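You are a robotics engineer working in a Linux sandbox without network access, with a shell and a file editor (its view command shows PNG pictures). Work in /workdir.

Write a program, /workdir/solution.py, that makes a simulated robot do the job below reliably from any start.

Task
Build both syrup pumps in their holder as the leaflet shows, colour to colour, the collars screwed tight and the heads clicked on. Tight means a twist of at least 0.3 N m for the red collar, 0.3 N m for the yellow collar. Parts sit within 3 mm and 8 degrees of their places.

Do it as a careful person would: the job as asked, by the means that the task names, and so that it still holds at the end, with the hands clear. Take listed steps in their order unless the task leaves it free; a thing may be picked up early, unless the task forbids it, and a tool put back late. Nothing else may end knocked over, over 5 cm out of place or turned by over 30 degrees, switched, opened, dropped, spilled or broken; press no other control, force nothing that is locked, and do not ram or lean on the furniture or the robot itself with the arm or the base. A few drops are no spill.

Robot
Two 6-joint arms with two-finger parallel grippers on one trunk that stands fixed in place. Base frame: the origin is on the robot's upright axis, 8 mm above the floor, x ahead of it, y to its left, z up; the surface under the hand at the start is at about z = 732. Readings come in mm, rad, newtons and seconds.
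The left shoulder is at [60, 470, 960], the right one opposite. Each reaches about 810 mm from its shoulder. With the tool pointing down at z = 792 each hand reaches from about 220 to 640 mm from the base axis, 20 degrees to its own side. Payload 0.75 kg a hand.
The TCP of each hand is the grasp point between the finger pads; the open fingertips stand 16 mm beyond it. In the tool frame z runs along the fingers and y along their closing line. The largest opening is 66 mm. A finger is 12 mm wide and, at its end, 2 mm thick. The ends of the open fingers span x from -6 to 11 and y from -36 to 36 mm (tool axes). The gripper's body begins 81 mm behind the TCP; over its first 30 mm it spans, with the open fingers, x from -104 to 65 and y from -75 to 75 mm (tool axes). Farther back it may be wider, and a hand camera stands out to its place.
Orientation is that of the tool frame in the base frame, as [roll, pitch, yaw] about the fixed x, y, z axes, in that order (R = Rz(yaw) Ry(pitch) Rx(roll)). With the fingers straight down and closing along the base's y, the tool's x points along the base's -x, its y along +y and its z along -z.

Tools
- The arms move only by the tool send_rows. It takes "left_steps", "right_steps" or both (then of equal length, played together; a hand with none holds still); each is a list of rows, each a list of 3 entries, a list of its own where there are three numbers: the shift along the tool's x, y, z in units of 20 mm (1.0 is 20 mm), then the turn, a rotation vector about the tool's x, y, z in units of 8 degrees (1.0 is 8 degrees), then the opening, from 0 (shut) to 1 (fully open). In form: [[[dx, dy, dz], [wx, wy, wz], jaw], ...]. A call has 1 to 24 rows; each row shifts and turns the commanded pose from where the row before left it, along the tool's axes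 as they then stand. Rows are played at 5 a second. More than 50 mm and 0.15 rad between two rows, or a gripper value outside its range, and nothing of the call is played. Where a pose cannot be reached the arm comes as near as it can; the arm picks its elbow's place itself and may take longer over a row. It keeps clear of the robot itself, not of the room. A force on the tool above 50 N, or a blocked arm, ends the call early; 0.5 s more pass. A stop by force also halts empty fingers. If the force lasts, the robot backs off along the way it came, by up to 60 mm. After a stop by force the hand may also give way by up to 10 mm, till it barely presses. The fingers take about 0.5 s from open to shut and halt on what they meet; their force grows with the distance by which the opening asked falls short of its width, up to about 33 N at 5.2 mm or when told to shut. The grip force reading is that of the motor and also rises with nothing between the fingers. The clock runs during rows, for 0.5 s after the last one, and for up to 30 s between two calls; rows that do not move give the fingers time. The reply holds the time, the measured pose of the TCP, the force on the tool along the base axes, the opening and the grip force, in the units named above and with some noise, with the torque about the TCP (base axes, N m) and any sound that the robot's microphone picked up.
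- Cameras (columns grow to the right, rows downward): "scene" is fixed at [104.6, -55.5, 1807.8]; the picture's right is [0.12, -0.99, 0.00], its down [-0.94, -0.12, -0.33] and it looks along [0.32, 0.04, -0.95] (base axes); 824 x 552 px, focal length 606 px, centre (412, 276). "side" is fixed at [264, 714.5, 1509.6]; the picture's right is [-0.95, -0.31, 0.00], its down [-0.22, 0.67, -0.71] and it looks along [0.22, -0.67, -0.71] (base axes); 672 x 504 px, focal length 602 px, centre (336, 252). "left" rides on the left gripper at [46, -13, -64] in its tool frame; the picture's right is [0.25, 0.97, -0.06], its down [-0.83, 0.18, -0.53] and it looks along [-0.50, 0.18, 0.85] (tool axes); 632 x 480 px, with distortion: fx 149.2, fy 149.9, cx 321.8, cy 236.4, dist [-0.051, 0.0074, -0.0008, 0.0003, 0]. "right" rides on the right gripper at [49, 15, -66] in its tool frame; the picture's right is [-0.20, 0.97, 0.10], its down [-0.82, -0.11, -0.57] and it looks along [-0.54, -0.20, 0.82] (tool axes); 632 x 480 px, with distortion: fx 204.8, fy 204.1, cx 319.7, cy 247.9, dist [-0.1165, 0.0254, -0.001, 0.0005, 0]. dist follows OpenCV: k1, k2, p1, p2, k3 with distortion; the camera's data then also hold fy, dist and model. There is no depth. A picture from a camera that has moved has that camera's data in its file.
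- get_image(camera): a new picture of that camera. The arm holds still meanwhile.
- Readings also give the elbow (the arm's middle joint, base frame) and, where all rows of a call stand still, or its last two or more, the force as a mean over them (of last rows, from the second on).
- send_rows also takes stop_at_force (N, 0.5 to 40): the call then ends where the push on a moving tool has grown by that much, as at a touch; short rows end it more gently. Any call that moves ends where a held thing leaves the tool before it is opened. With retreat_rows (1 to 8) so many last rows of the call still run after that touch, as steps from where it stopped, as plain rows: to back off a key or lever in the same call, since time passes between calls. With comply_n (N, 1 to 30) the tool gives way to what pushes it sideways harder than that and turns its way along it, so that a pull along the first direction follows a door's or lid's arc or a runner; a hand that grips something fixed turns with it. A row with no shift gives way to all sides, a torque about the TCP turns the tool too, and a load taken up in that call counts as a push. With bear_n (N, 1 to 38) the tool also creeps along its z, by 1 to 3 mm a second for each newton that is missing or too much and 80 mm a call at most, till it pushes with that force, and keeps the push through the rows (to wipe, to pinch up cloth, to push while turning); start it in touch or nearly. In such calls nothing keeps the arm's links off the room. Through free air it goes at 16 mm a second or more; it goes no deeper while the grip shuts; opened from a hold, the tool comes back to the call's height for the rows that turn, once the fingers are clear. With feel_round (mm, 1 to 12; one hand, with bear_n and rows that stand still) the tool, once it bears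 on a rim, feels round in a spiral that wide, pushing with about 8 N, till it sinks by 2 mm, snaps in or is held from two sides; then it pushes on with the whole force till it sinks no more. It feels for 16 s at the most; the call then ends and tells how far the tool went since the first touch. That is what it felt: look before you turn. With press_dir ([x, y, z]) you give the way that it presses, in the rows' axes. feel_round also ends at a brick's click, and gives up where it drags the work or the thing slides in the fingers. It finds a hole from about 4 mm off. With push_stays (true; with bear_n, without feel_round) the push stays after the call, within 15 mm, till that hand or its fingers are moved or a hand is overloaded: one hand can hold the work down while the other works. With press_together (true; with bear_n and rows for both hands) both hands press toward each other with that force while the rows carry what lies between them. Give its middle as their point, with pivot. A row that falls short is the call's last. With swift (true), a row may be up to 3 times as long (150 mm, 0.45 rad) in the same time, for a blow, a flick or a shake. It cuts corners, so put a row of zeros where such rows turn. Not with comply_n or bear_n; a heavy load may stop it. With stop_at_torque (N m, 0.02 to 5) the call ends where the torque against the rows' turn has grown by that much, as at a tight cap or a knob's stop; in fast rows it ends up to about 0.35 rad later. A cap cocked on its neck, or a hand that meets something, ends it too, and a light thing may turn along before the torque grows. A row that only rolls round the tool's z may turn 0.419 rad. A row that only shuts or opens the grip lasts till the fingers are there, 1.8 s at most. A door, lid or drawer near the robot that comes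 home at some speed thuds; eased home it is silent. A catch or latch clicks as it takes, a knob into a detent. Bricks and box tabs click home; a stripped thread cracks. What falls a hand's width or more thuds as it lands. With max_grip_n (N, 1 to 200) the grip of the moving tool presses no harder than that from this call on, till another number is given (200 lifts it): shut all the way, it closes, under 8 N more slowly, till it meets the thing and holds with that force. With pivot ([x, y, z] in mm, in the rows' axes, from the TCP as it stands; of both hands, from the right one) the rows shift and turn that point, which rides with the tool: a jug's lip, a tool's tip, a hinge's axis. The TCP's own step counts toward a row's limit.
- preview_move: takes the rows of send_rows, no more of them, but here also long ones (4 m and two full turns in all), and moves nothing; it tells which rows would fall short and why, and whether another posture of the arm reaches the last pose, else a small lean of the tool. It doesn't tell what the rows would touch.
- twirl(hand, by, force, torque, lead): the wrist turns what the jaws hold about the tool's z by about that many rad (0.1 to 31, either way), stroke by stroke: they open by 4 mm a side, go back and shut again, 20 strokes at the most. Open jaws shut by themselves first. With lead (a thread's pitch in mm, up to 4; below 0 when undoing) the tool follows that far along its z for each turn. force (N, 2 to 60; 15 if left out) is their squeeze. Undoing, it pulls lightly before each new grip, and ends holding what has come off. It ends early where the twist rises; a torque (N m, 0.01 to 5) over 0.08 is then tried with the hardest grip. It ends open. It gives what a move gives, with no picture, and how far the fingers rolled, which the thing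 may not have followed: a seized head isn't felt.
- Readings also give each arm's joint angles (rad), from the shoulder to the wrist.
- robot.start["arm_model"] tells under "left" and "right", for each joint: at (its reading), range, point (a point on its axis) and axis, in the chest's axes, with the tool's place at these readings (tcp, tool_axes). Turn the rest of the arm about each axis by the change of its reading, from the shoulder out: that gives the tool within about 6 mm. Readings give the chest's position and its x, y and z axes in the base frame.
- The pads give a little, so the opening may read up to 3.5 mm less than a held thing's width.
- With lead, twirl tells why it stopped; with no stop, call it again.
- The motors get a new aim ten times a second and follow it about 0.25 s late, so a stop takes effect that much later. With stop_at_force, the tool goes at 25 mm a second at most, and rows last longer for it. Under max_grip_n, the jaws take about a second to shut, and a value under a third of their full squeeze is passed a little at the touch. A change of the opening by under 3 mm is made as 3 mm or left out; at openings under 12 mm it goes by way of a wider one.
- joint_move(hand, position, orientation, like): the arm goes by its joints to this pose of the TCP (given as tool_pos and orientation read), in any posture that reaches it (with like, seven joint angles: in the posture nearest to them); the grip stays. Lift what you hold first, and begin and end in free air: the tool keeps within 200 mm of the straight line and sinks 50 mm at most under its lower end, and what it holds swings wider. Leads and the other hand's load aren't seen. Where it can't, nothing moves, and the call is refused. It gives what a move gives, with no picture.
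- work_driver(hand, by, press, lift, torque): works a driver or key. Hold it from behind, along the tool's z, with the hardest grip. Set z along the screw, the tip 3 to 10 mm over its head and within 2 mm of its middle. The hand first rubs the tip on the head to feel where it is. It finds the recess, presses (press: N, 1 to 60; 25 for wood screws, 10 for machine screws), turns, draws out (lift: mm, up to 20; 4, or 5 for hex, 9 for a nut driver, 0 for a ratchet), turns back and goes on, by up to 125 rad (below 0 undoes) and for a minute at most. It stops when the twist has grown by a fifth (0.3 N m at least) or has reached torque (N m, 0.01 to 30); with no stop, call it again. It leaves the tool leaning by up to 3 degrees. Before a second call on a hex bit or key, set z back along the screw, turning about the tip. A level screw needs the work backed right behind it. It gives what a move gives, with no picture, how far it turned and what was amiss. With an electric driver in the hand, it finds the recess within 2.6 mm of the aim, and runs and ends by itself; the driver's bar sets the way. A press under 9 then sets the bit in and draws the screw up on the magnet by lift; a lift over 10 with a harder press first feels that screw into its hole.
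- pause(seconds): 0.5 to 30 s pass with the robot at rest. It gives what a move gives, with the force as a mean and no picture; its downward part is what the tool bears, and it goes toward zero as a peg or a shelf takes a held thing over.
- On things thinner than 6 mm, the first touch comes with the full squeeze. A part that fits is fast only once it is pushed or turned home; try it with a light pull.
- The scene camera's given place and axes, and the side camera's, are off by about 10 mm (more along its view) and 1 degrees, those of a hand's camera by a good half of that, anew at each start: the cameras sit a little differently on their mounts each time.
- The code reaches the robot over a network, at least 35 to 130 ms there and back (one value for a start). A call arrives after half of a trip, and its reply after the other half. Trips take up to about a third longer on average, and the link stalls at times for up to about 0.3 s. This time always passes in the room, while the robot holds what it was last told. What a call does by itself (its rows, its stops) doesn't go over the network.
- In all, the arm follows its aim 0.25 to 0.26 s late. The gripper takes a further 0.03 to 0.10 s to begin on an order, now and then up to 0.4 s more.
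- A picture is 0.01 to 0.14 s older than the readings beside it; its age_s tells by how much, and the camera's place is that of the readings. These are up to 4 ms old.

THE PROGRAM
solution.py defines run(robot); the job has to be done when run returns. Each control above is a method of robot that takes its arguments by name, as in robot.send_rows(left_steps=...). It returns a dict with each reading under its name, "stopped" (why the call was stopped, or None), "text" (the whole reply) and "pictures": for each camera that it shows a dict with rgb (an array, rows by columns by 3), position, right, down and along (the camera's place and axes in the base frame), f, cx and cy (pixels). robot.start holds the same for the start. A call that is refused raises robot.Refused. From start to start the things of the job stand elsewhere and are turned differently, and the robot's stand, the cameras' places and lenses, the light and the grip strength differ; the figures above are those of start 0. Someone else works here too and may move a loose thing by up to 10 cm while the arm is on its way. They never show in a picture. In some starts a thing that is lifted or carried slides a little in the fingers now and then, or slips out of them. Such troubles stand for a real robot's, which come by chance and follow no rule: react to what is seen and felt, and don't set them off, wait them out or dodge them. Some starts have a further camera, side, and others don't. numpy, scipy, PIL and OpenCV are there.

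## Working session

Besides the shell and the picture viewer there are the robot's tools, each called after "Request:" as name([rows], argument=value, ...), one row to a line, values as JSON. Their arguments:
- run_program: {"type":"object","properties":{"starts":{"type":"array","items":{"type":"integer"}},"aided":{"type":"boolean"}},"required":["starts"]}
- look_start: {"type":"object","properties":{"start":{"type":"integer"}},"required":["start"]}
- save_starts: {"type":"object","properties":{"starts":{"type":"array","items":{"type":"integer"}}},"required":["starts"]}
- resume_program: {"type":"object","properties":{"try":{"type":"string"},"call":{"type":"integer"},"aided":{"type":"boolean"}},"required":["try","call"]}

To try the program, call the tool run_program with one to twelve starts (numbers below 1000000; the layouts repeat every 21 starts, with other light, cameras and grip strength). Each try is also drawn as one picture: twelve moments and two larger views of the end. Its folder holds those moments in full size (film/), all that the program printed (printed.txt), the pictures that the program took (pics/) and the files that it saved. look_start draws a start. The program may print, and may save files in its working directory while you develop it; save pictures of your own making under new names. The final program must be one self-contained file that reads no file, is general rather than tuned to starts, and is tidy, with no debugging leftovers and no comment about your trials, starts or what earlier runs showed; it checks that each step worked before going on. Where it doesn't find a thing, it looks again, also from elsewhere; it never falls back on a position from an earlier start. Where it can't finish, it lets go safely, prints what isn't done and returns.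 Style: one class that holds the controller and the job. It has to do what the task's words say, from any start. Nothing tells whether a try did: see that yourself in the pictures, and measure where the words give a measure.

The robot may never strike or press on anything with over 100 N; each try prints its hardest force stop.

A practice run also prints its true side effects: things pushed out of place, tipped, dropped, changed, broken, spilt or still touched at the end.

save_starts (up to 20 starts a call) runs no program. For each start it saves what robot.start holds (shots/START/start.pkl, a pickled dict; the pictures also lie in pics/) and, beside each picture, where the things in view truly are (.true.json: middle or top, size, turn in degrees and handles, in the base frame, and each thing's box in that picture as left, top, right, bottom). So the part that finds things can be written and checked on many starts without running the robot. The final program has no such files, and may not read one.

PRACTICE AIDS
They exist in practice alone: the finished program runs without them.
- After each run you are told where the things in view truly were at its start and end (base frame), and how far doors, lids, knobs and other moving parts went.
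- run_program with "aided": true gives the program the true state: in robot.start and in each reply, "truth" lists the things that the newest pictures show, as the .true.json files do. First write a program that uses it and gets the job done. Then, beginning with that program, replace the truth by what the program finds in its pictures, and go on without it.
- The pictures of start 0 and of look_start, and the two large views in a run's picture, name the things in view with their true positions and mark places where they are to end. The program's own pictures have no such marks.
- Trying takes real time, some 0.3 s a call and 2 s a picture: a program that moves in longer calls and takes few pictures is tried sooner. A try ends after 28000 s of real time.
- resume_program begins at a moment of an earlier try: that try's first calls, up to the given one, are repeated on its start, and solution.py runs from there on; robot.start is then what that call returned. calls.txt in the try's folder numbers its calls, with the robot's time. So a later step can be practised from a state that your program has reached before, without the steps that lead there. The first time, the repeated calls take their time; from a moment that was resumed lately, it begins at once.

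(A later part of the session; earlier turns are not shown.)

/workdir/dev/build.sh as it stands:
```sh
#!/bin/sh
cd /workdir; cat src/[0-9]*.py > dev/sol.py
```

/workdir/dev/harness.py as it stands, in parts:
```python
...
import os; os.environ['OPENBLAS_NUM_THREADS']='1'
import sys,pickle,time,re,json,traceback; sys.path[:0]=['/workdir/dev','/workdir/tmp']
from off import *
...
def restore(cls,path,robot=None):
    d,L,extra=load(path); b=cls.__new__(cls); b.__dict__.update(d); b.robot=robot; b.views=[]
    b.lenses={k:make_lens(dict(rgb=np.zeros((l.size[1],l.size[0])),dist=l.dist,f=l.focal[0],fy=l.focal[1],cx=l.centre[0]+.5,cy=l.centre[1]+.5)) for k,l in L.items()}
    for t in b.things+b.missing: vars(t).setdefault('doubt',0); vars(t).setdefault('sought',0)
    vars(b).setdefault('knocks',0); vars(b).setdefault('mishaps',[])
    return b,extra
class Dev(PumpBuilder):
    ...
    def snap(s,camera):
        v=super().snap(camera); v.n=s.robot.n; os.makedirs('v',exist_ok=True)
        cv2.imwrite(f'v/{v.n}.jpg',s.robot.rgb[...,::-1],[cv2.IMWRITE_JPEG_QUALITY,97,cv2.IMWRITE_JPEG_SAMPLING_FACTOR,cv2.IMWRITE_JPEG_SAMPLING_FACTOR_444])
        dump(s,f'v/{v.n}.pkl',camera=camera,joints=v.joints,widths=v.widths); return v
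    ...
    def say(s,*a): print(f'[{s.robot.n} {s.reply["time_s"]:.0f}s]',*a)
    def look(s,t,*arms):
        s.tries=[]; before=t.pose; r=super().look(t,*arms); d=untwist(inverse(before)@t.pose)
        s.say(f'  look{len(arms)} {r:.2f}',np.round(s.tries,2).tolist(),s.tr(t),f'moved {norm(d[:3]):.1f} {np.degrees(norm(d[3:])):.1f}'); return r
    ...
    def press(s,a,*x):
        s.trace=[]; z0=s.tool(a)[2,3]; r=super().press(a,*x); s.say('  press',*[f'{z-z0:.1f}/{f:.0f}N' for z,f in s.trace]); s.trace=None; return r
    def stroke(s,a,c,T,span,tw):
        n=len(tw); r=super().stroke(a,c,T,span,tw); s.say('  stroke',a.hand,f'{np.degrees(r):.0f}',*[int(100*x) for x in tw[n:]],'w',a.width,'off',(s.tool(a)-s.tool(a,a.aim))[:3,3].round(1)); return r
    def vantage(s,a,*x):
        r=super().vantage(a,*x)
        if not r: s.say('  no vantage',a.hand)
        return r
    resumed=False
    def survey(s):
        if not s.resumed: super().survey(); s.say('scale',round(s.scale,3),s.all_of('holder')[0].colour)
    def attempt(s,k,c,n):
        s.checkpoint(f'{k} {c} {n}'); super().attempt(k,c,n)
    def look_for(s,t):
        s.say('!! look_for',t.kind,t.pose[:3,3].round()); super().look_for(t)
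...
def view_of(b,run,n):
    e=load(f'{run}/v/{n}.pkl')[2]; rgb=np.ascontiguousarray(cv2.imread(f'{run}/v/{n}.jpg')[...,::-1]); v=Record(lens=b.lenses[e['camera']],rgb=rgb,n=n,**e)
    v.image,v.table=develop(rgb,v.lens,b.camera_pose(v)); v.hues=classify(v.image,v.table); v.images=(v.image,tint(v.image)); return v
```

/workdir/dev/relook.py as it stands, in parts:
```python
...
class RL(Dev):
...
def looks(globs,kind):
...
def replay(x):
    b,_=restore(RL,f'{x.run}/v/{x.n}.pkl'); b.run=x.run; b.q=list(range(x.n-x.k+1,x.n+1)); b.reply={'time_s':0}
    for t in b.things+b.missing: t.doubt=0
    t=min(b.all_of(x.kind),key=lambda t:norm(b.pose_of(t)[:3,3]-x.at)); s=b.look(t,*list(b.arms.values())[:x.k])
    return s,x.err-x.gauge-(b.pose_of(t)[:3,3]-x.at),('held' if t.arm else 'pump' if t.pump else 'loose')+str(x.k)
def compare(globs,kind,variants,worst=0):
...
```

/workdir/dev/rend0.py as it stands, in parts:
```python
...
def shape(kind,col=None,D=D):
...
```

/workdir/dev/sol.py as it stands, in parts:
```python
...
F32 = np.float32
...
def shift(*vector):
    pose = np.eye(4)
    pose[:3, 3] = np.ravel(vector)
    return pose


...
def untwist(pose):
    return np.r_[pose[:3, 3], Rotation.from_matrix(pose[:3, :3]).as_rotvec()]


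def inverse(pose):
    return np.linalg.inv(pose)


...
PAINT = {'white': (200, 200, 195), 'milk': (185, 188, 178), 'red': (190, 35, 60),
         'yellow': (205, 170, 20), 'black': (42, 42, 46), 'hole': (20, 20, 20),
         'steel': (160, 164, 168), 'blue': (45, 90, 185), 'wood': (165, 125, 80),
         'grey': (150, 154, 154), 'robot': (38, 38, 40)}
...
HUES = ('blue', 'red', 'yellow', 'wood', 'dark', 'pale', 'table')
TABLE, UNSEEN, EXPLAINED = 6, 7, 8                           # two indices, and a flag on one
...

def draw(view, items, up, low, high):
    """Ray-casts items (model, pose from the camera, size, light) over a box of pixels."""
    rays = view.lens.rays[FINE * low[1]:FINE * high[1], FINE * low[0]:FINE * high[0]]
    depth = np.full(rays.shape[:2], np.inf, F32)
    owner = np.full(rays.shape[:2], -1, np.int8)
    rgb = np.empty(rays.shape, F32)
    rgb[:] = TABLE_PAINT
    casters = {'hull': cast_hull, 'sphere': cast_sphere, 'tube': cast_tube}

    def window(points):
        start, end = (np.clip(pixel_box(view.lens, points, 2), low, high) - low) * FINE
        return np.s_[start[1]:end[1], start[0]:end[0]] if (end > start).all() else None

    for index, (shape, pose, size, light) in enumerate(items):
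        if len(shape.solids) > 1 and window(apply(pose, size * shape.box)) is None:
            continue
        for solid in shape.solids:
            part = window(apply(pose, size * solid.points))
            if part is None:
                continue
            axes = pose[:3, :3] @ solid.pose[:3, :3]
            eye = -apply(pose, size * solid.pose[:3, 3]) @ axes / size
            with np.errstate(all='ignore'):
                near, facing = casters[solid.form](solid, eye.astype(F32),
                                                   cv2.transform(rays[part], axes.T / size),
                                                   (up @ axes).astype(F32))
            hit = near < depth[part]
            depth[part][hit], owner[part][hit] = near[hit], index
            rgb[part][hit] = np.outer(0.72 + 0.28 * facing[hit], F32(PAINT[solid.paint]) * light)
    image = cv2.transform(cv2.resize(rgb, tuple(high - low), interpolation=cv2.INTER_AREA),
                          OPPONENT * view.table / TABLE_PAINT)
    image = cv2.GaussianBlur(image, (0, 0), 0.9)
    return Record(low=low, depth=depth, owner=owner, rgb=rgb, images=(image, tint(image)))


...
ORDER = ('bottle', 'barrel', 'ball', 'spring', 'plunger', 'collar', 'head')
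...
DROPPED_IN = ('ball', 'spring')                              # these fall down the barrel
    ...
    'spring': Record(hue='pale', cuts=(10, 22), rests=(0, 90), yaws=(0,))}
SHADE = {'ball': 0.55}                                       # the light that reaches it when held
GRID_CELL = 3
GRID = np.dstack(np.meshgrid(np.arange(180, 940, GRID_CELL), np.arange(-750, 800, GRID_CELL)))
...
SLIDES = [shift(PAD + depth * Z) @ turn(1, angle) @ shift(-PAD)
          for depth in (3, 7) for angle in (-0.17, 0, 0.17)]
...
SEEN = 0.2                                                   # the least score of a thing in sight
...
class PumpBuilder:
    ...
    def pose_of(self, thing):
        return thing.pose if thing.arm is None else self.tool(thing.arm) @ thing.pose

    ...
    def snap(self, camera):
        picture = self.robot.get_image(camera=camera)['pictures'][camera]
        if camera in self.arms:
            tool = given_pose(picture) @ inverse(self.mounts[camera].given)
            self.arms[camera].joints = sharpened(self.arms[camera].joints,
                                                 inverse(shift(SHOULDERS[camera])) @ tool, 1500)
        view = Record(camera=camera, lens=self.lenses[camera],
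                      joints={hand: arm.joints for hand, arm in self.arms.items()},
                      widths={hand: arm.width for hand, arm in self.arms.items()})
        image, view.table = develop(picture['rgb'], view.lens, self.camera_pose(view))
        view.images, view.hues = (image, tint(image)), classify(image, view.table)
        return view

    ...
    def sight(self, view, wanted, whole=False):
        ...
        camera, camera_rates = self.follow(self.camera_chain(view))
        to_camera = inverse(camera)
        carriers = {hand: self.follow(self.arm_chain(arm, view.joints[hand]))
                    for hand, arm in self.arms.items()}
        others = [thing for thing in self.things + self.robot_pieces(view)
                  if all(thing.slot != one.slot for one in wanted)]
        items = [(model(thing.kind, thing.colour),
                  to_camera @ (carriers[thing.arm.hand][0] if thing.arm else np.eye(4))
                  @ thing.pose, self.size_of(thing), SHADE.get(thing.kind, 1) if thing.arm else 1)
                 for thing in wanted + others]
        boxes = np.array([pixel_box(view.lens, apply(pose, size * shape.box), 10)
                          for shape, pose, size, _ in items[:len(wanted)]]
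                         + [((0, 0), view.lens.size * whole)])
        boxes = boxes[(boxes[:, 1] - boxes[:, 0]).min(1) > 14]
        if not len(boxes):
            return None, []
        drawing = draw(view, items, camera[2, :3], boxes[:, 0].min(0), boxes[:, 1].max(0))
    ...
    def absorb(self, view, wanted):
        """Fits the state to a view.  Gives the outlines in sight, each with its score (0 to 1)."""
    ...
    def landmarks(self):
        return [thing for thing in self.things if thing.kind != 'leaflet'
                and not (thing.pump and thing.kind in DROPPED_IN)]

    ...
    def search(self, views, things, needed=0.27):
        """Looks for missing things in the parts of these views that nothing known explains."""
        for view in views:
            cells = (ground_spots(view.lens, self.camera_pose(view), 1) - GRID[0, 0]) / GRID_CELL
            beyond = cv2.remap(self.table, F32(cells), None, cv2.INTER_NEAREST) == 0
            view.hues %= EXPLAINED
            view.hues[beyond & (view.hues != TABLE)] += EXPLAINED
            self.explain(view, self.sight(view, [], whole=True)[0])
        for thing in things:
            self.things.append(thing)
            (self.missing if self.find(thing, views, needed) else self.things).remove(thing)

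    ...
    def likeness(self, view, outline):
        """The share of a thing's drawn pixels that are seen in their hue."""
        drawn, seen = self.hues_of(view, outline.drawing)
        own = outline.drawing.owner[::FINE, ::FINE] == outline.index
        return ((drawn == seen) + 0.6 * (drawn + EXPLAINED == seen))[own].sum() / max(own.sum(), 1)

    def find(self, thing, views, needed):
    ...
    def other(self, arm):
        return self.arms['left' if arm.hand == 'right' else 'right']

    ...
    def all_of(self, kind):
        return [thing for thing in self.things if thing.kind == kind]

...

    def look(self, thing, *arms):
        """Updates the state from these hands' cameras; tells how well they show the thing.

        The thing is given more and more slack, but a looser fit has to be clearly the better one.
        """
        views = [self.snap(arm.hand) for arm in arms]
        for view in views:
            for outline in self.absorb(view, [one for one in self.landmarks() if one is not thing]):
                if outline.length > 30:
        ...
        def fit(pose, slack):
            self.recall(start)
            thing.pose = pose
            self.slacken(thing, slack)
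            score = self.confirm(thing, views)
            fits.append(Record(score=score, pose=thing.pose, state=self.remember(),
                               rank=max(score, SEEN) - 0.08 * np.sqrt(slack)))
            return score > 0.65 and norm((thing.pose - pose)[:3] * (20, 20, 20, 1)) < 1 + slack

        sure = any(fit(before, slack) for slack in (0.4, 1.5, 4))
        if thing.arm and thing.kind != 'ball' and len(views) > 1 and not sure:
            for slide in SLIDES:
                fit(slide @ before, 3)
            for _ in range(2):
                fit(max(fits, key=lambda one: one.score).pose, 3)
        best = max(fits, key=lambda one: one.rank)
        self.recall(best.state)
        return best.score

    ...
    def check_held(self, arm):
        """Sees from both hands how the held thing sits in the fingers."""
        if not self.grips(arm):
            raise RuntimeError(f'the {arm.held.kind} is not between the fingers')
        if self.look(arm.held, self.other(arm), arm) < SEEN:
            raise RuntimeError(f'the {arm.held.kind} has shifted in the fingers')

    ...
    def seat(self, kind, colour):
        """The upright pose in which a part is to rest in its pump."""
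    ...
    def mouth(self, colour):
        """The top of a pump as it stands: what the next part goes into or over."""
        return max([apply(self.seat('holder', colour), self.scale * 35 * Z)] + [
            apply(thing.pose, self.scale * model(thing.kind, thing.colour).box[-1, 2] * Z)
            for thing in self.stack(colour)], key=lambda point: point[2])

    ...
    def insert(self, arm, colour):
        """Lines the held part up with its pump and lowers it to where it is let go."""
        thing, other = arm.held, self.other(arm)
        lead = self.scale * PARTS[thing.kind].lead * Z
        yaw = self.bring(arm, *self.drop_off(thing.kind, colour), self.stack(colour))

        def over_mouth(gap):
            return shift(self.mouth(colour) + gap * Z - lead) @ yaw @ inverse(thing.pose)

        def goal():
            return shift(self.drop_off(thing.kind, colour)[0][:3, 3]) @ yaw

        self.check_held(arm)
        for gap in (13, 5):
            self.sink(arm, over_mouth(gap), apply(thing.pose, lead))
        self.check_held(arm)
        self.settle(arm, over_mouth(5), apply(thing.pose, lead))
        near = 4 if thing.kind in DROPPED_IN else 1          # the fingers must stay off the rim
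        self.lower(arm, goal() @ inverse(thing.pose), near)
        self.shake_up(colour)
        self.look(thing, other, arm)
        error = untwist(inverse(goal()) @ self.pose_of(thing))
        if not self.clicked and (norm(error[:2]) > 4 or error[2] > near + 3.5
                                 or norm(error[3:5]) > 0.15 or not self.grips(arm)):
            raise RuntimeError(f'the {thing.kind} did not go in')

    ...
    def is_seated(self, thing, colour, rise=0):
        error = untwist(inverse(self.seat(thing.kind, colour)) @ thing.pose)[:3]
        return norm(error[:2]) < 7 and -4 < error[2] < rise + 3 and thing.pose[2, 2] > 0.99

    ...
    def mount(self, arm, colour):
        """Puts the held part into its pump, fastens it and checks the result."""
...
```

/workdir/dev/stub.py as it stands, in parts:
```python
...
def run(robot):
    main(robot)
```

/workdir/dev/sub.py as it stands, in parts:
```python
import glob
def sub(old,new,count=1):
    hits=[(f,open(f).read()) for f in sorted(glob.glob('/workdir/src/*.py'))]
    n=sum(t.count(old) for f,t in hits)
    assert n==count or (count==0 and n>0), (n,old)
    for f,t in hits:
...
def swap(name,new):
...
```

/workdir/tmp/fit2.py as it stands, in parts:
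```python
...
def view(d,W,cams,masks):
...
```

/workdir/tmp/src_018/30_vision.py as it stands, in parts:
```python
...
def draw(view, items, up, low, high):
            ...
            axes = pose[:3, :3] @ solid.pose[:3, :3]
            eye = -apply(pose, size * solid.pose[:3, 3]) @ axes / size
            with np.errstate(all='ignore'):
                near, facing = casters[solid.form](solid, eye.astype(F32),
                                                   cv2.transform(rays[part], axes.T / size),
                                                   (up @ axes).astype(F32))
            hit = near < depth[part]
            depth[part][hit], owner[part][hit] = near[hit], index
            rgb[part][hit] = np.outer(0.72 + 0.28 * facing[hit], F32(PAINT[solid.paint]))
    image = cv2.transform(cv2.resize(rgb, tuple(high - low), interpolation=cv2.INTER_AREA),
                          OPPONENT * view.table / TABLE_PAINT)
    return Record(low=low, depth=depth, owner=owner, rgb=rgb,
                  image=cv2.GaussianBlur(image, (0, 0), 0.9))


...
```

View /workdir/tmp/a.png

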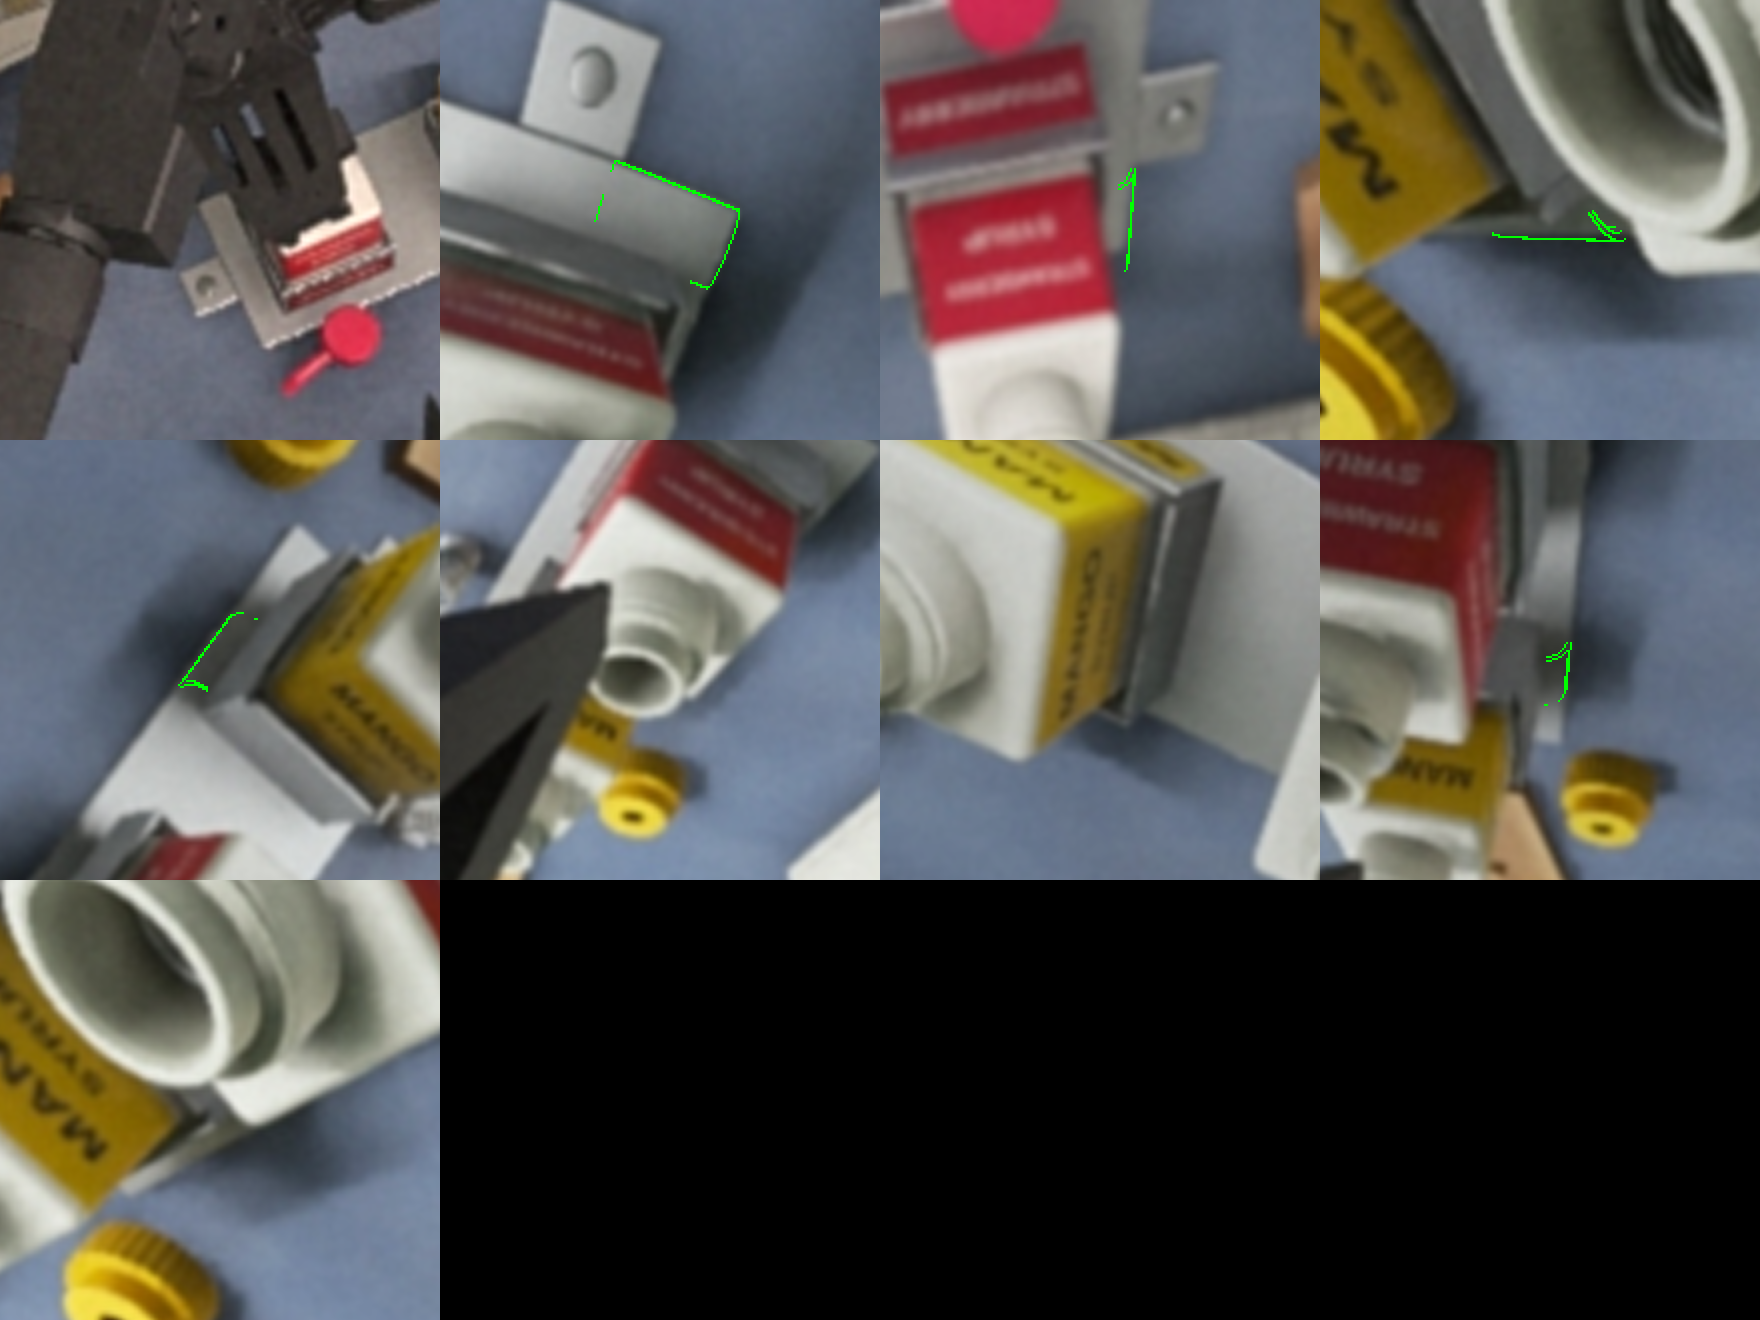

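```bash
cd /workdir && export OPENBLAS_NUM_THREADS=1; cp dev/sol.py tmp/sol_035.py; cp -r src tmp/src_035; python - <<'E'
import sys; sys.path.insert(0,'/workdir/dev')
from sub import sub, swap
sub('''"""Ray-casts items (model, pose from the camera, size, light) over a box of pixels."""''','''"""Ray-casts items (model, pose from the camera, size, shaded) over a box of pixels."""''')
sub("for index, (shape, pose, size, light) in enumerate(items):","for index, (shape, pose, size, _) in enumerate(items):")
sub('''F32(PAINT[solid.paint]) * light)
''','''F32(PAINT[solid.paint]))
    for index in np.flatnonzero([shaded for *_, shaded in items]):
        shade(rgb, owner == index, view.images[0][low[1]:high[1], low[0]:high[0], 0])
''')
sub('''def draw(view, items''','''def shade(rgb, mask, brightness):
    """Darkens a part of a drawing as far as the picture shows it to lie in shadow."""
    def coarse(image):
        return cv2.resize(F32(image), brightness.shape[::-1], interpolation=cv2.INTER_AREA)

    inside = cv2.erode(coarse(mask), np.ones((3, 3)))
    seen, drawn = (cv2.GaussianBlur(inside * image, (0, 0), 7) + 0.1
                   for image in (brightness, coarse(rgb).mean(2)))
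    rgb[mask] *= cv2.resize(np.clip(seen / drawn, 0.3, 1), mask.shape[::-1])[mask, None]


def draw(view, items''')
sub("SHADE.get(thing.kind, 1) if thing.arm else 1)","thing is view.shaded)")
sub("SHADE = {'ball': 0.55}                                       # the light that reaches it when held\n","")
sub("view = Record(camera=camera, lens=self.lenses[camera],\n","view = Record(camera=camera, lens=self.lenses[camera], shaded=None,\n")
sub('''        for view in views:
            for outline in self.absorb(view, [one for one in self.landmarks() if one is not thing]):
''','''        for view in views:
            view.shaded = thing if thing.arm or thing.pump else None
            for outline in self.absorb(view, [one for one in self.landmarks() if one is not thing]):
''')
sub("rank=max(score, SEEN) - 0.08 * np.sqrt(slack)))","rank=max(score, SEEN) - 0.13 * np.sqrt(slack)))")
sub("fit(slide @ before, 3)","fit(slide @ before, 4)")
sub("one.score).pose, 3)","one.score).pose, 4)")
sub('''        return ((drawn == seen) + 0.6 * (drawn + EXPLAINED == seen))[own].sum() / max(own.sum(), 1)
''','''        glaring = (drawn == HUES.index('yellow')) & (seen == HUES.index('wood'))
        alike = (drawn == seen) + 0.6 * ((drawn + EXPLAINED == seen) | glaring)
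        return alike[own].sum() / max(own.sum(), 1)
''')
sub('''        error = untwist(inverse(goal()) @ self.pose_of(thing))
''','''        to_mouth = shift((self.mouth(colour)[2] - goal()[2, 3]) * Z)
        error = untwist(inverse(goal() @ to_mouth) @ self.pose_of(thing) @ to_mouth)
''')
s=open('dev/harness.py').read()
s=s.replace("v=Record(lens=b.lenses[e['camera']],rgb=rgb,n=n,**e)","v=Record(lens=b.lenses[e['camera']],rgb=rgb,n=n,shaded=None,**e)")
open('dev/harness.py','w').write(s)
E
sh dev/build.sh; cat > tmp/cmp.py <<'E'
import sys; sys.path.insert(0,'/workdir/dev')
from relook import *
import relook
new=sol.shade
def off():
    def f(rgb,mask,b):
        if KIND=='ball': rgb[mask]*=.55
    sol.shade=f
def on(): sol.shade=new
L0=relook.looks
relook.looks=lambda g,k:[x for x in L0(g,k) if x.at[2]>15 and (x.k==2 or x.at[2]>70)][::3]
for KIND in ORDER: compare(['035*','032_start[34]*'],KIND,[off,on],2)
E
time python tmp/cmp.py
```

```text
bottle held2 16 score p10 [0.5  0.53] p50 [0.62 0.65] | err p50 [0.4 0.4] p90 [0.7 1.1]
   035_start58 140 held2 [0.44 0.55] [0.6 0.6]
   032_start41 109 held2 [0.5  0.49] [1.3 1.2]
barrel held2 23 score p10 [0.41 0.61] p50 [0.57 0.68] | err p50 [0.4 0.4] p90 [1.3 1.2]
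   035_start58 217 held2 [0.33 0.73] [2.3 0.9]
   032_start39 190 held2 [0.35 0.44] [1.8 1.6]
ball held2 18 score p10 [0.63 0.69] p50 [0.75 0.82] | err p50 [0.3 0.4] p90 [0.5 0.5]
   035_start58 290 held2 [0.32 0.32] [0.6 0.6]
   035_start57 247 held2 [0.62 0.67] [0.5 0.5]
spring held2 18 score p10 [0.41 0.51] p50 [0.59 0.6 ] | err p50 [0.6 0.7] p90 [1.1 1.2]
   035_start56 57 held2 [0.36 0.51] [2.3 2. ]
   035_start58 319 held2 [0.38 0.55] [1.1 1.1]
plunger held2 16 score p10 [0.68 0.71] p50 [0.74 0.75] | err p50 [0.5 0.4] p90 [0.7 0.8]
plunger pump2 6 score p10 [0.78 0.78] p50 [0.8  0.81] | err p50 [0.4 0.3] p90 [0.5 0.6]
   035_start58 428 held2 [0.47 0.73] [1.7 1.6]
   032_start39 392 held2 [0.69 0.56] [0.4 0.3]
collar held2 17 score p10 [0.54 0.63] p50 [0.67 0.75] | err p50 [0.5 0.5] p90 [0.7 0.7]
collar pump1 44 score p10 [0.36 0.55] p50 [0.66 0.71] | err p50 [0.3 0.4] p90 [0.7 0.7]
collar pump2 14 score p10 [0.57 0.65] p50 [0.75 0.78] | err p50 [0.4 0.4] p90 [1.  0.7]
   035_start58 723 pump1 [0.18 0.53] [2.  1.9]
   035_start58 690 pump1 [0.24 0.54] [1. 1.]
head held2 26 score p10 [0.46 0.7 ] p50 [0.63 0.82] | err p50 [0.7 0.8] p90 [1.1 1.1]
head pump2 4 score p10 [0.58 0.71] p50 [0.74 0.79] | err p50 [0.8 0.8] p90 [0.9 0.9]
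   035_start58 871 held2 [0.33 0.74] [0.4 0.4]
   032_start40 713 held2 [0.36 0.8 ] [1.2 1.2]
real	3m56.730s
user	7m13.403s
sys	0m5.236s
```

```bash
cd /workdir && export OPENBLAS_NUM_THREADS=1; cat > tmp/absent.py <<'E'
import sys; sys.path.insert(0,'/workdir/dev')
from relook import *
new=sol.shade
NEXT={'bottle':'barrel','barrel':'plunger','plunger':'collar','collar':'head'}
def job(x):
    R=[]
    for f in (lambda *a:None,new):
        sol.shade=f
        b,_=restore(RL,f'{x.run}/v/{x.n}.pkl'); b.run=x.run; b.q=list(range(x.n-x.k+1,x.n+1)); b.reply={'time_s':0}
        t=min(b.all_of(x.kind),key=lambda t:norm(b.pose_of(t)[:3,3]-x.at))
        if not t.pump: return None
        u=next(o for o in b.all_of(NEXT[x.kind]) if not o.pump and o.colour in(None,t.pump))
        b.put(u,b.seat(u.kind,t.pump),1.2,.025); u.pump=t.pump; s=b.look(u,*b.arms.values()); R.append(s*(1 if b.is_seated(u,t.pump) else -1))
    return R
for k in NEXT:
    X_=[x for x in looks(['035*'],k) if x.k==2]
    with Pool(2) as p: R=np.array([r for r in p.map(job,X_) if r])
    print(NEXT[k],len(R),'off',np.sort(R[:,0])[[0,-3,-2,-1]],'on',np.sort(R[:,1])[[0,-5,-4,-3,-2,-1]])
E
time python tmp/absent.py; python dev/slidesim.py 2
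```

```text
barrel 12 off [-0.6   0.23  0.3   0.35] on [-0.5   0.18  0.22  0.28  0.3   0.36]
plunger 34 off [0.   0.22 0.28 0.3 ] on [0.   0.14 0.2  0.27 0.31 0.34]
collar 10 off [0.   0.   0.01 0.03] on [0.   0.   0.   0.01 0.01 0.03]
head 20 off [0.   0.02 0.07 0.24] on [0.   0.   0.02 0.03 0.15 0.22]
bottle   11 bad [3 3] xy p50 [0.6 0.5] max [2.7 2.3] z max [1.6 1.2] deg p50 [0.9 1.2] max [2. 2.] score 0.66 drift max 2.6
barrel   11 bad [3 1] xy p50 [0.2 0.2] max [1.7 1.5] z max [3.5 1.1] deg p50 [0.4 0.3] max [3. 2.] score 0.65 drift max 1.0
ball     10 bad [4 4] xy p50 [0.7 1.1] max [2.2 3.3] z max [2.  2.5] deg p50 [2.1 7.3] max [ 7. 10.] score 0.82 drift max 0.7
spring   10 bad [4 7] xy p50 [0.4 0.8] max [1.4 4.3] z max [1.4 5. ] deg p50 [1.9 4.3] max [ 4. 11.] score 0.66 drift max 6.1
plunger  10 bad [4 1] xy p50 [0.5 0.2] max [2.2 0.8] z max [2.2 1.4] deg p50 [1.5 1.3] max [5. 3.] score 0.78 drift max 1.2
collar   12 bad [0 1] xy p50 [0.2 0.2] max [0.9 0.6] z max [1.2 0.7] deg p50 [0.5 0.4] max [2. 3.] score 0.82 drift max 1.4
head     11 bad [1 1] xy p50 [0.3 0.3] max [0.8 1. ] z max [1.6 0.9] deg p50 [0.9 1.1] max [5. 3.] score 0.8 drift max 0.9
cpu per look 0.57
real	1m56.450s
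user	3m29.817s
sys	0m2.450s
```

```bash
cd /workdir && export OPENBLAS_NUM_THREADS=1; cat > tmp/cmp2.py <<'E'
import sys; sys.path.insert(0,'/workdir/dev')
from relook import *
def job(x):
    b,_=restore(RL,f'{x.run}/v/{x.n}.pkl'); b.run=x.run; b.q=list(range(x.n-x.k+1,x.n+1)); b.reply={'time_s':0}
    t=min(b.all_of(x.kind),key=lambda t:norm(b.pose_of(t)[:3,3]-x.at)); p0=b.pose_of(t)[:3,3]; s=b.look(t,*list(b.arms.values())[:x.k]); p=b.pose_of(t)[:3,3]
    if norm(p-p0)>2.5: print(x.run[14:],x.n,np.round(b.tries,2),'before',(x.err-x.gauge-(p0-x.at)).round(1),'after',(x.err-x.gauge-(p-x.at)).round(1),flush=True)
for k in sys.argv[1:]:
    X_=[x for x in looks(['035*','031*','032*'],k) if x.k==2 and x.at[2]>15]; print(k,len(X_))
    with Pool(2) as p: p.map(job,X_)
E
time python tmp/cmp2.py spring
```

```text
spring 98
035_start58 80 [0.34 0.38 0.41 0.48 0.37 0.37 0.36 0.28 0.54 0.35 0.35] before [ 0.3  0.5 -0.5] after [ 1.6  0.9 -3.3]
031_start33 282 [0.39 0.55 0.56 0.49 0.57 0.45 0.42 0.49 0.52 0.63 0.61] before [-0.4  2.   3.4] after [-0.7  2.5  0.9]
031_start26 264 [0.   0.   0.   0.   0.   0.   0.86 0.   0.   0.   0.  ] before [-0.2 -0.  -0.7] after [-6.2  3.9  5.8]
031_start33 330 [0.45 0.58 0.56 0.52 0.5  0.57 0.39 0.49 0.48 0.6  0.57] before [0.6 0.1 4.7] after [1.9 2.5 3.8]
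031_start33 336 [0.55 0.64 0.67 0.39 0.65 0.62 0.25 0.34 0.61 0.64 0.64] before [2.6 3.8 3.4] after [0.8 0.9 0.5]
031_start37 77 [0.41 0.51 0.34 0.4  0.46 0.43 0.46 0.48 0.41 0.36 0.36] before [ 1.4  1.  -1.2] after [-0.7 -0.3 -2.4]
032_start21 362 [0.   0.32 0.34 0.35 0.33 0.4  0.29 0.3  0.47 0.23 0.23] before [ 0.2 -0.   0.5] after [ 2.8 -3.4  9.7]
032_start39 317 [0.42 0.43 0.44 0.48 0.54 0.54 0.51 0.47 0.47 0.6  0.61] before [ 0.   0.4 -0.8] after [-0.5  1.1 -6.8]
real	1m4.657s
user	1m59.165s
sys	0m0.881s
```

```bash
cd /workdir && export OPENBLAS_NUM_THREADS=1; python - <<'E'
import sys; sys.path.insert(0,'/workdir/dev')
from sub import sub, swap
sub("thing.arm and thing.kind != 'ball' and len(views) > 1","thing.arm and thing.kind not in DROPPED_IN and len(views) > 1")
E
sh dev/build.sh; time python tmp/cmp2.py bottle barrel ball plunger collar head | sed -E 's/ +/ /g'
```

```text
bottle 76
032_start39 121 [0.65 0.67] before [-1.6 -1.3 0.6] after [ 0.9 -0.1 0.6]
032_start41 105 [0.53 0.61 0.63 0.63 0.62 0.6 0.64 0.62 0.12 0.63 0.63] before [ 3.3 2.2 -1.4] after [-0.7 -0.8 -0.4]
032_start41 83 [0.52 0.62 0.59 0.48 0.62 0.54 0.59 0.62 0.35 0.6 0.6 ] before [-0.8 -0.4 -2.8] after [-0. -0.7 -0.4]
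032_start41 124 [0.63 0.68 0.71] before [ 0.6 3.6 -0.8] after [ 0. 0.2 -0.1]
barrel 116
035_start56 226 [0.37 0.38 0.39 0.49 0.46 0.01 0.01 0.5 0.12 0.49 0.49] before [-1.9 -0.1 -0.5] after [ 2. -1.1 -0.1]
035_start56 202 [0.73 0.74 0.73] before [-3.6 -5.3 0.7] after [-1.5 -1.4 1.5]
035_start60 183 [0.3 0.3 0.32 0.25 0.3 0.57 0.32 0.3 0.54 0.57 0.57] before [-2.8 6. 0.1] after [ 0.1 -0. 0.4]
035_start58 217 [0.73 0.73 0.73] before [ 2.4 -1.3 -1.8] after [ 0.3 -0.2 -0.8]
ball 96
plunger 113
035_start58 432 [0.66 0.65 0.65] before [-3.3 -0.2 5.5] after [-0.2 0.1 0.7]
032_start40 318 [0.44 0.47 0.5 0.51 0.58 0.51 0.6 0.6 0.53 0.68 0.4 ] before [ 0. -0.5 0.3] after [-6.7 4.2 1.3]
collar 146
head 154
real	5m52.169s
user	11m10.566s
sys	0m6.819s
```

```bash
cd /workdir && for x in 032_start40:318 035_start58:80 031_start26:264 032_start21:362 032_start39:317 031_start33:330 031_start33:282; do grep -B1 "^\[${x#*:} .*look2" runs/${x%:*}/log.txt | sed -E 's/ +/ /g' | cut -c1-130; echo; done
```

```text
[316 490s] lower 15.2/2N 6.4/2N 2.3/3N 1.3/3N 0.4/10N xy [ 1.2 -0.5]
[318 490s] look2 0.54 [0.54, 0.56, 0.56] plunger at [484.1 -8. 94.3] ax [-0.7 0.7] ERR [8.2 4.7 1.6] moved 0.2 0.1

[74 174s] look1 0.46 [0.41, 0.46, 0.49] spring at [598.1 56.7 20.8] ax [ 5.4 -5.5] ERR [ -0.4 -30.3 -2. ] moved 1.3 7.1
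[80 190s] look2 0.57 [0.43, 0.57, 0.56, 0.52, 0.52, 0.32, 0.39, 0.33, 0.5, 0.54, 0.54] spring at [405.2 219. 34.8] ax [5. 3.5] ERR

[262 431s] lower 7.5/2N 0.8/3N xy [-0. -0.5]
[264 431s] look2 0.00 [0.0, 0.0, 0.0] spring at [567. 87.8 106.2] ax [-0.2 0.3] ERR [-3. 0.1 0.1] moved 0.0 0.0

[360 621s] lower 8.8/2N 0.9/2N xy [0.8 0.1]
[362 621s] look2 0.36 [0.36, 0.38, 0.38] spring at [506.3 21.6 105.7] ax [ 0.4 -0.2] ERR [15.6 3.5 2.3] moved 0.2 0.2

[312 512s] look1 0.39 [0.39, 0.41, 0.42] spring at [469.2 -20.5 23.1] ax [ 0.1 -2.2] ERR [7.7 6.1 1.6] moved 1.1 2.3
[317 524s] look2 0.49 [0.2, 0.2, 0.49] spring at [529.3 -23.2 141.4] ax [0.5 0.4] ERR [7.6 6.1 1.2] moved 0.2 0.4

[328 472s] lower 10.7/1N 10.0/3N 4.8/6N -3.1/-0N xy [-1.5 -1.7]
[330 472s] look2 0.46 [0.34, 0.46, 0.48] spring at [505.7 -24.1 92.6] ax [-1. -2.] ERR [ 5.5 27.6 5.5] moved 2.3 1.6

[280 413s] lower 8.5/4N 8.0/9N 6.1/9N -1.8/3N xy [-2.2 1.8]
[282 413s] look2 0.60 [0.31, 0.6, 0.51] spring at [509.6 74.5 95.1] ax [ 1.3 -1.5] ERR [ 1.1 28.9 2.9] moved 2.6 2.0
```

```bash
cd /workdir && export OPENBLAS_NUM_THREADS=1; python - <<'E'
import sys; sys.path.insert(0,'/workdir/dev')
from sub import sub, swap
sub("def look(self, thing, *arms):","def look(self, thing, *arms, slides=()):")
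sub('''        sure = any(fit(before, slack) for slack in (0.4, 1.5, 4))
        if thing.arm and thing.kind not in DROPPED_IN and len(views) > 1 and not sure:
            for slide in SLIDES:
''','''        if not any(fit(before, slack) for slack in (0.4, 1.5, 4)) and slides:
            for slide in slides:
''')
sub('''        if self.look(arm.held, self.other(arm), arm) < SEEN:
            raise RuntimeError(f'the {arm.held.kind} has shifted''','''        slides = () if arm.held.kind in DROPPED_IN else SLIDES
        if self.look(arm.held, self.other(arm), arm, slides=slides) < SEEN:
            raise RuntimeError(f'the {arm.held.kind} has shifted''')
s=open('dev/harness.py').read()
s=s.replace("def look(s,t,*arms):","def look(s,t,*arms,**k):").replace("r=super().look(t,*arms);","r=super().look(t,*arms,**k);")
s=s.replace("    resumed=False\n","""    def mount(s,a,c):
        k=a.held.kind; super().mount(a,c)
        if k in('barrel','ball','spring'):
            r=s.vantage(a,s.mouth(c),(100,130),(0,)); s.snap(a.hand); s.say('PEEK',k,c,r)
    resumed=False
""")
open('dev/harness.py','w').write(s)
E
sh dev/build.sh
```

```text
(no output)
```

Request:
run_program(starts=[61,62,63,64,65,66], aided=true)

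```text
start 61: the program ran to its end; ended at 1187 s after 798 calls; force stops 0; side effects: none; picture: runs/036_start61/film.png
truly, at the start (base frame, mm): strawberry bottle middle [349.0, 328.0, 789.0], turned -74.0 degrees; pump barrel middle [452.0, 131.0, 791.0], turned -60.0 degrees; valve ball middle [532.0, 187.0, 767.0], turned -89.0 degrees; pump spring middle [353.0, -14.0, 756.0], turned -104.0 degrees; pump plunger middle [399.0, 146.0, 768.0], turned -147.0 degrees; mango bottle middle [648.0, -179.0, 789.0], turned -126.0 degrees; pump barrel middle [649.0, -261.0, 791.0], turned 163.0 degrees; valve ball middle [527.0, -258.0, 767.0], turned -94.0 degrees; pump spring middle [395.0, -135.0, 756.0], turned -120.0 degrees; pump plunger middle [561.0, -154.0, 768.0], turned 109.0 degrees; red collar middle [631.0, 166.0, 755.0], turned 67.0 degrees; red pump head middle [651.0, 43.0, 752.0], turned 99.0 degrees; yellow collar middle [392.0, -253.0, 755.0], turned 53.0 degrees; yellow pump head middle [628.0, -74.0, 752.0], turned -14.0 degrees; drying rack middle [531.0, 274.0, 759.0], turned -89.0 degrees; drying rack middle [521.0, -345.0, 759.0], turned -94.0 degrees
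truly, at the end (base frame, mm): strawberry bottle middle [491.0, 0.0, 793.0], turned 1.0 degrees; pump barrel middle [491.0, -1.0, 803.0], turned -28.0 degrees; valve ball middle [491.0, -1.0, 795.0], turned -36.0 degrees; pump spring middle [491.0, -2.0, 820.0], turned -65.0 degrees; pump plunger middle [491.0, 0.0, 862.0], turned -106.0 degrees; mango bottle middle [494.0, -102.0, 793.0], turned -88.0 degrees; pump barrel middle [495.0, -103.0, 803.0], turned -173.0 degrees; valve ball middle [495.0, -103.0, 795.0], turned -83.0 degrees; pump spring middle [495.0, -103.0, 820.0], turned -113.0 degrees; pump plunger middle [495.0, -102.0, 862.0], turned 66.0 degrees; red collar middle [491.0, 0.0, 843.0], turned 87.0 degrees; red pump head middle [477.0, -1.0, 888.0], turned -87.0 degrees; yellow collar middle [494.0, -102.0, 843.0], turned 102.0 degrees; yellow pump head middle [481.0, -104.0, 888.0], turned -85.0 degrees; drying rack middle [520.0, -344.0, 759.0], turned -94.0 degrees

start 62: the program ran to its end; ended at 1131 s after 747 calls; force stops 0; side effects: none; picture: runs/036_start62/film.png
truly, at the start (base frame, mm): strawberry bottle middle [659.0, 156.0, 787.0], turned -94.0 degrees; pump barrel middle [394.0, 301.0, 789.0], turned -44.0 degrees; valve ball middle [483.0, 216.0, 763.0], turned -93.0 degrees; pump spring middle [567.0, 419.0, 752.0], turned -40.0 degrees; pump plunger middle [752.0, 316.0, 764.0], turned 121.0 degrees; mango bottle middle [503.0, -400.0, 787.0], turned -171.0 degrees; pump barrel middle [633.0, -470.0, 789.0], turned 75.0 degrees; valve ball middle [620.0, -159.0, 763.0], turned -91.0 degrees; pump spring middle [523.0, -231.0, 752.0], turned -15.0 degrees; pump plunger middle [446.0,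 -291.0, 764.0], turned -106.0 degrees; red collar middle [598.0, 286.0, 751.0], turned -36.0 degrees; red pump head middle [345.0, -51.0, 748.0], turned -114.0 degrees; yellow collar middle [412.0, 120.0, 751.0], turned -114.0 degrees; yellow pump head middle [415.0, -58.0, 748.0], turned -131.0 degrees; drying rack middle [618.0, -250.0, 755.0], turned -91.0 degrees; drying rack middle [487.0, 308.0, 755.0], turned -93.0 degrees
truly, at the end (base frame, mm): strawberry bottle middle [546.0, 68.0, 791.0], turned -88.0 degrees; pump barrel middle [546.0, 68.0, 802.0], turned -3.0 degrees; pump spring middle [546.0, 69.0, 819.0], turned -37.0 degrees; pump plunger middle [546.0, 68.0, 864.0], turned 66.0 degrees; mango bottle middle [552.0, -40.0, 791.0], turned -179.0 degrees; pump barrel middle [551.0, -40.0, 802.0], turned 77.0 degrees; valve ball middle [551.0, -40.0, 793.0], turned -68.0 degrees; pump spring middle [551.0, -40.0, 819.0], turned -36.0 degrees; pump plunger middle [552.0, -40.0, 864.0], turned -167.0 degrees; red collar middle [546.0, 68.0, 844.0], turned 38.0 degrees; red pump head middle [532.0, 68.0, 893.0], turned -88.0 degrees; yellow collar middle [552.0, -40.0, 844.0], turned -160.0 degrees; yellow pump head middle [537.0, -41.0, 892.0], turned -87.0 degrees; drying rack middle [487.0, 308.0, 755.0], turned -93.0 degrees

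start 63: the program ran to its end; ended at 1404 s after 979 calls; force stops 0; side effects: none; picture: runs/036_start63/film.png
truly, at the start (base frame, mm): strawberry bottle middle [446.0, 54.0, 782.0], turned 113.0 degrees; pump barrel middle [659.0, 68.0, 784.0], turned 47.0 degrees; valve ball middle [486.0, 160.0, 759.0], turned -78.0 degrees; pump spring middle [620.0, 426.0, 748.0], turned 113.0 degrees; pump plunger middle [516.0, 41.0, 764.0], turned 22.0 degrees; mango bottle middle [405.0, -358.0, 782.0], turned -138.0 degrees; pump barrel middle [462.0, -70.0, 784.0], turned -32.0 degrees; pump spring middle [619.0, -150.0, 748.0], turned 10.0 degrees; pump plunger middle [395.0, -467.0, 760.0], turned 13.0 degrees; red collar middle [639.0, -48.0, 747.0], turned -132.0 degrees; red pump head middle [347.0, -28.0, 744.0], turned 29.0 degrees; yellow collar middle [405.0, -144.0, 747.0], turned -14.0 degrees; yellow pump head middle [594.0, 312.0, 744.0], turned 87.0 degrees; drying rack middle [467.0, 247.0, 750.0], turned -78.0 degrees
truly, at the end (base frame, mm): strawberry bottle middle [521.0, 26.0, 786.0], turned 84.0 degrees; pump barrel middle [521.0, 26.0, 796.0], turned 7.0 degrees; valve ball middle [521.0, 26.0, 788.0], turned -45.0 degrees; pump spring middle [521.0, 27.0, 813.0], turned 108.0 degrees; pump plunger middle [521.0, 26.0, 856.0], turned -1.0 degrees; mango bottle middle [510.0, -80.0, 786.0], turned -95.0 degrees; pump barrel middle [511.0, -80.0, 796.0], turned -33.0 degrees; pump spring middle [511.0, -80.0, 813.0], turned 2.0 degrees; pump plunger middle [511.0, -80.0, 856.0], turned -16.0 degrees; red collar middle [521.0, 26.0, 837.0], turned -113.0 degrees; red pump head middle [507.0, 27.0, 884.0],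 turned -96.0 degrees; yellow collar middle [510.0, -80.0, 837.0], turned -54.0 degrees; yellow pump head middle [497.0, -78.0, 884.0], turned -96.0 degrees; drying rack middle [467.0, 248.0, 750.0], turned -77.0 degrees

start 64: the program ran to its end; ended at 1125 s after 786 calls; force stops 0; side effects: none; picture: runs/036_start64/film.png
truly, at the start (base frame, mm): strawberry bottle middle [451.0, 210.0, 795.0], turned 5.0 degrees; pump barrel middle [500.0, 324.0, 797.0], turned 1.0 degrees; valve ball middle [570.0, 154.0, 772.0], turned -116.0 degrees; pump spring middle [533.0, 413.0, 761.0], turned -178.0 degrees; pump plunger middle [415.0, 128.0, 773.0], turned 13.0 degrees; mango bottle middle [377.0, -530.0, 795.0], turned 2.0 degrees; pump barrel middle [612.0, -251.0, 797.0], turned -127.0 degrees; valve ball middle [490.0, -215.0, 772.0], turned -90.0 degrees; pump spring middle [632.0, 40.0, 761.0], turned 122.0 degrees; pump plunger middle [348.0, -346.0, 773.0], turned 149.0 degrees; red collar middle [658.0, 145.0, 760.0], turned 152.0 degrees; red pump head middle [315.0, -102.0, 757.0], turned 60.0 degrees; yellow collar middle [735.0, -407.0, 760.0], turned -1.0 degrees; yellow pump head middle [405.0, -69.0, 757.0], turned -154.0 degrees; drying rack middle [611.0, 235.0, 763.0], turned -116.0 degrees; drying rack middle [490.0, -306.0, 763.0], turned -90.0 degrees
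truly, at the end (base frame, mm): strawberry bottle middle [522.0, 20.0, 800.0], turned -8.0 degrees; pump barrel middle [522.0, 20.0, 810.0], turned -72.0 degrees; pump spring middle [522.0, 20.0, 827.0], turned 69.0 degrees; pump plunger middle [522.0, 21.0, 871.0], turned -42.0 degrees; mango bottle middle [509.0, -86.0, 800.0], turned 82.0 degrees; pump barrel middle [509.0, -86.0, 810.0], turned -104.0 degrees; pump spring middle [510.0, -86.0, 827.0], turned 149.0 degrees; pump plunger middle [509.0, -86.0, 871.0], turned 143.0 degrees; red collar middle [522.0, 20.0, 852.0], turned 131.0 degrees; red pump head middle [507.0, 23.0, 900.0], turned -97.0 degrees; yellow collar middle [509.0, -86.0, 852.0], turned 22.0 degrees; yellow pump head middle [495.0, -84.0, 900.0], turned -97.0 degrees; drying rack middle [490.0, -307.0, 763.0], turned -90.0 degrees

start 65: the program ran to its end; ended at 1191 s after 786 calls; force stops 0; side effects: none; picture: runs/036_start65/film.png
truly, at the start (base frame, mm): strawberry bottle middle [628.0, 373.0, 779.0], turned -38.0 degrees; pump barrel middle [503.0, 412.0, 781.0], turned 11.0 degrees; valve ball middle [508.0, 133.0, 757.0], turned -78.0 degrees; pump spring middle [695.0, 183.0, 746.0], turned 70.0 degrees; pump plunger middle [348.0, 352.0, 758.0], turned -30.0 degrees; mango bottle middle [316.0, -261.0, 779.0], turned -70.0 degrees; pump barrel middle [572.0, -288.0, 791.0], turned 84.0 degrees; valve ball middle [609.0, -232.0, 757.0], turned -113.0 degrees; pump spring middle [578.0, -146.0, 746.0], turned 29.0 degrees; pump plunger middle [631.0, -150.0, 758.0], turned -130.0 degrees; red collar middle [287.0, 203.0, 745.0], turned -140.0 degrees; red pump head middle [580.0, -28.0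, 742.0], turned 150.0 degrees; yellow collar middle [374.0, 17.0, 745.0], turned 37.0 degrees; yellow pump head middle [444.0, -164.0, 742.0], turned 50.0 degrees; drying rack middle [490.0, 217.0, 748.0], turned -78.0 degrees; drying rack middle [576.0, -311.0, 748.0], turned -113.0 degrees
truly, at the end (base frame, mm): strawberry bottle middle [498.0, 26.0, 783.0], turned -86.0 degrees; pump barrel middle [498.0, 27.0, 793.0], turned -69.0 degrees; valve ball middle [498.0, 27.0, 785.0], turned -103.0 degrees; pump spring middle [497.0, 28.0, 809.0], turned 37.0 degrees; pump plunger middle [498.0, 27.0, 851.0], turned -118.0 degrees; mango bottle middle [506.0, -73.0, 783.0], turned -87.0 degrees; pump barrel middle [506.0, -73.0, 793.0], turned 105.0 degrees; pump spring middle [506.0, -73.0, 809.0], turned 33.0 degrees; pump plunger middle [506.0, -73.0, 851.0], turned -116.0 degrees; red collar middle [498.0, 26.0, 832.0], turned -28.0 degrees; red pump head middle [484.0, 26.0, 878.0], turned -86.0 degrees; yellow collar middle [506.0, -73.0, 832.0], turned 29.0 degrees; yellow pump head middle [492.0, -74.0, 877.0], turned -86.0 degrees

start 66: the program ran to its end; ended at 1182 s after 828 calls; force stops 0; side effects: none; picture: runs/036_start66/film.png
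truly, at the start (base frame, mm): strawberry bottle middle [358.0, 122.0, 799.0], turned -21.0 degrees; pump barrel middle [563.0, 433.0, 801.0], turned -19.0 degrees; valve ball middle [593.0, 138.0, 776.0], turned -96.0 degrees; pump spring middle [413.0, 209.0, 765.0], turned -98.0 degrees; pump plunger middle [500.0, 359.0, 777.0], turned -28.0 degrees; mango bottle middle [488.0, -220.0, 799.0], turned 54.0 degrees; pump barrel middle [494.0, -303.0, 801.0], turned 129.0 degrees; pump spring middle [409.0, -249.0, 765.0], turned 19.0 degrees; pump plunger middle [682.0, -344.0, 787.0], turned 1.0 degrees; red collar middle [609.0, -19.0, 764.0], turned 32.0 degrees; red pump head middle [367.0, 5.0, 761.0], turned -123.0 degrees; yellow collar middle [415.0, -411.0, 764.0], turned 68.0 degrees; yellow pump head middle [460.0, 302.0, 761.0], turned 38.0 degrees; drying rack middle [634.0, -260.0, 767.0], turned -73.0 degrees
truly, at the end (base frame, mm): strawberry bottle middle [522.0, 48.0, 803.0], turned 1.0 degrees; pump barrel middle [522.0, 48.0, 813.0], turned -81.0 degrees; pump spring middle [522.0, 47.0, 830.0], turned -160.0 degrees; pump plunger middle [522.0, 48.0, 873.0], turned -98.0 degrees; mango bottle middle [526.0, -56.0, 803.0], turned 91.0 degrees; pump barrel middle [527.0, -55.0, 813.0], turned -172.0 degrees; pump spring middle [527.0, -56.0, 830.0], turned 65.0 degrees; pump plunger middle [526.0, -56.0, 873.0], turned 31.0 degrees; red collar middle [522.0, 48.0, 854.0], turned -19.0 degrees; red pump head middle [508.0, 48.0, 901.0], turned -88.0 degrees; yellow collar middle [526.0, -56.0, 854.0], turned -177.0 degrees; yellow pump head middle [512.0, -56.0, 901.0], turned -89.0 degrees
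```

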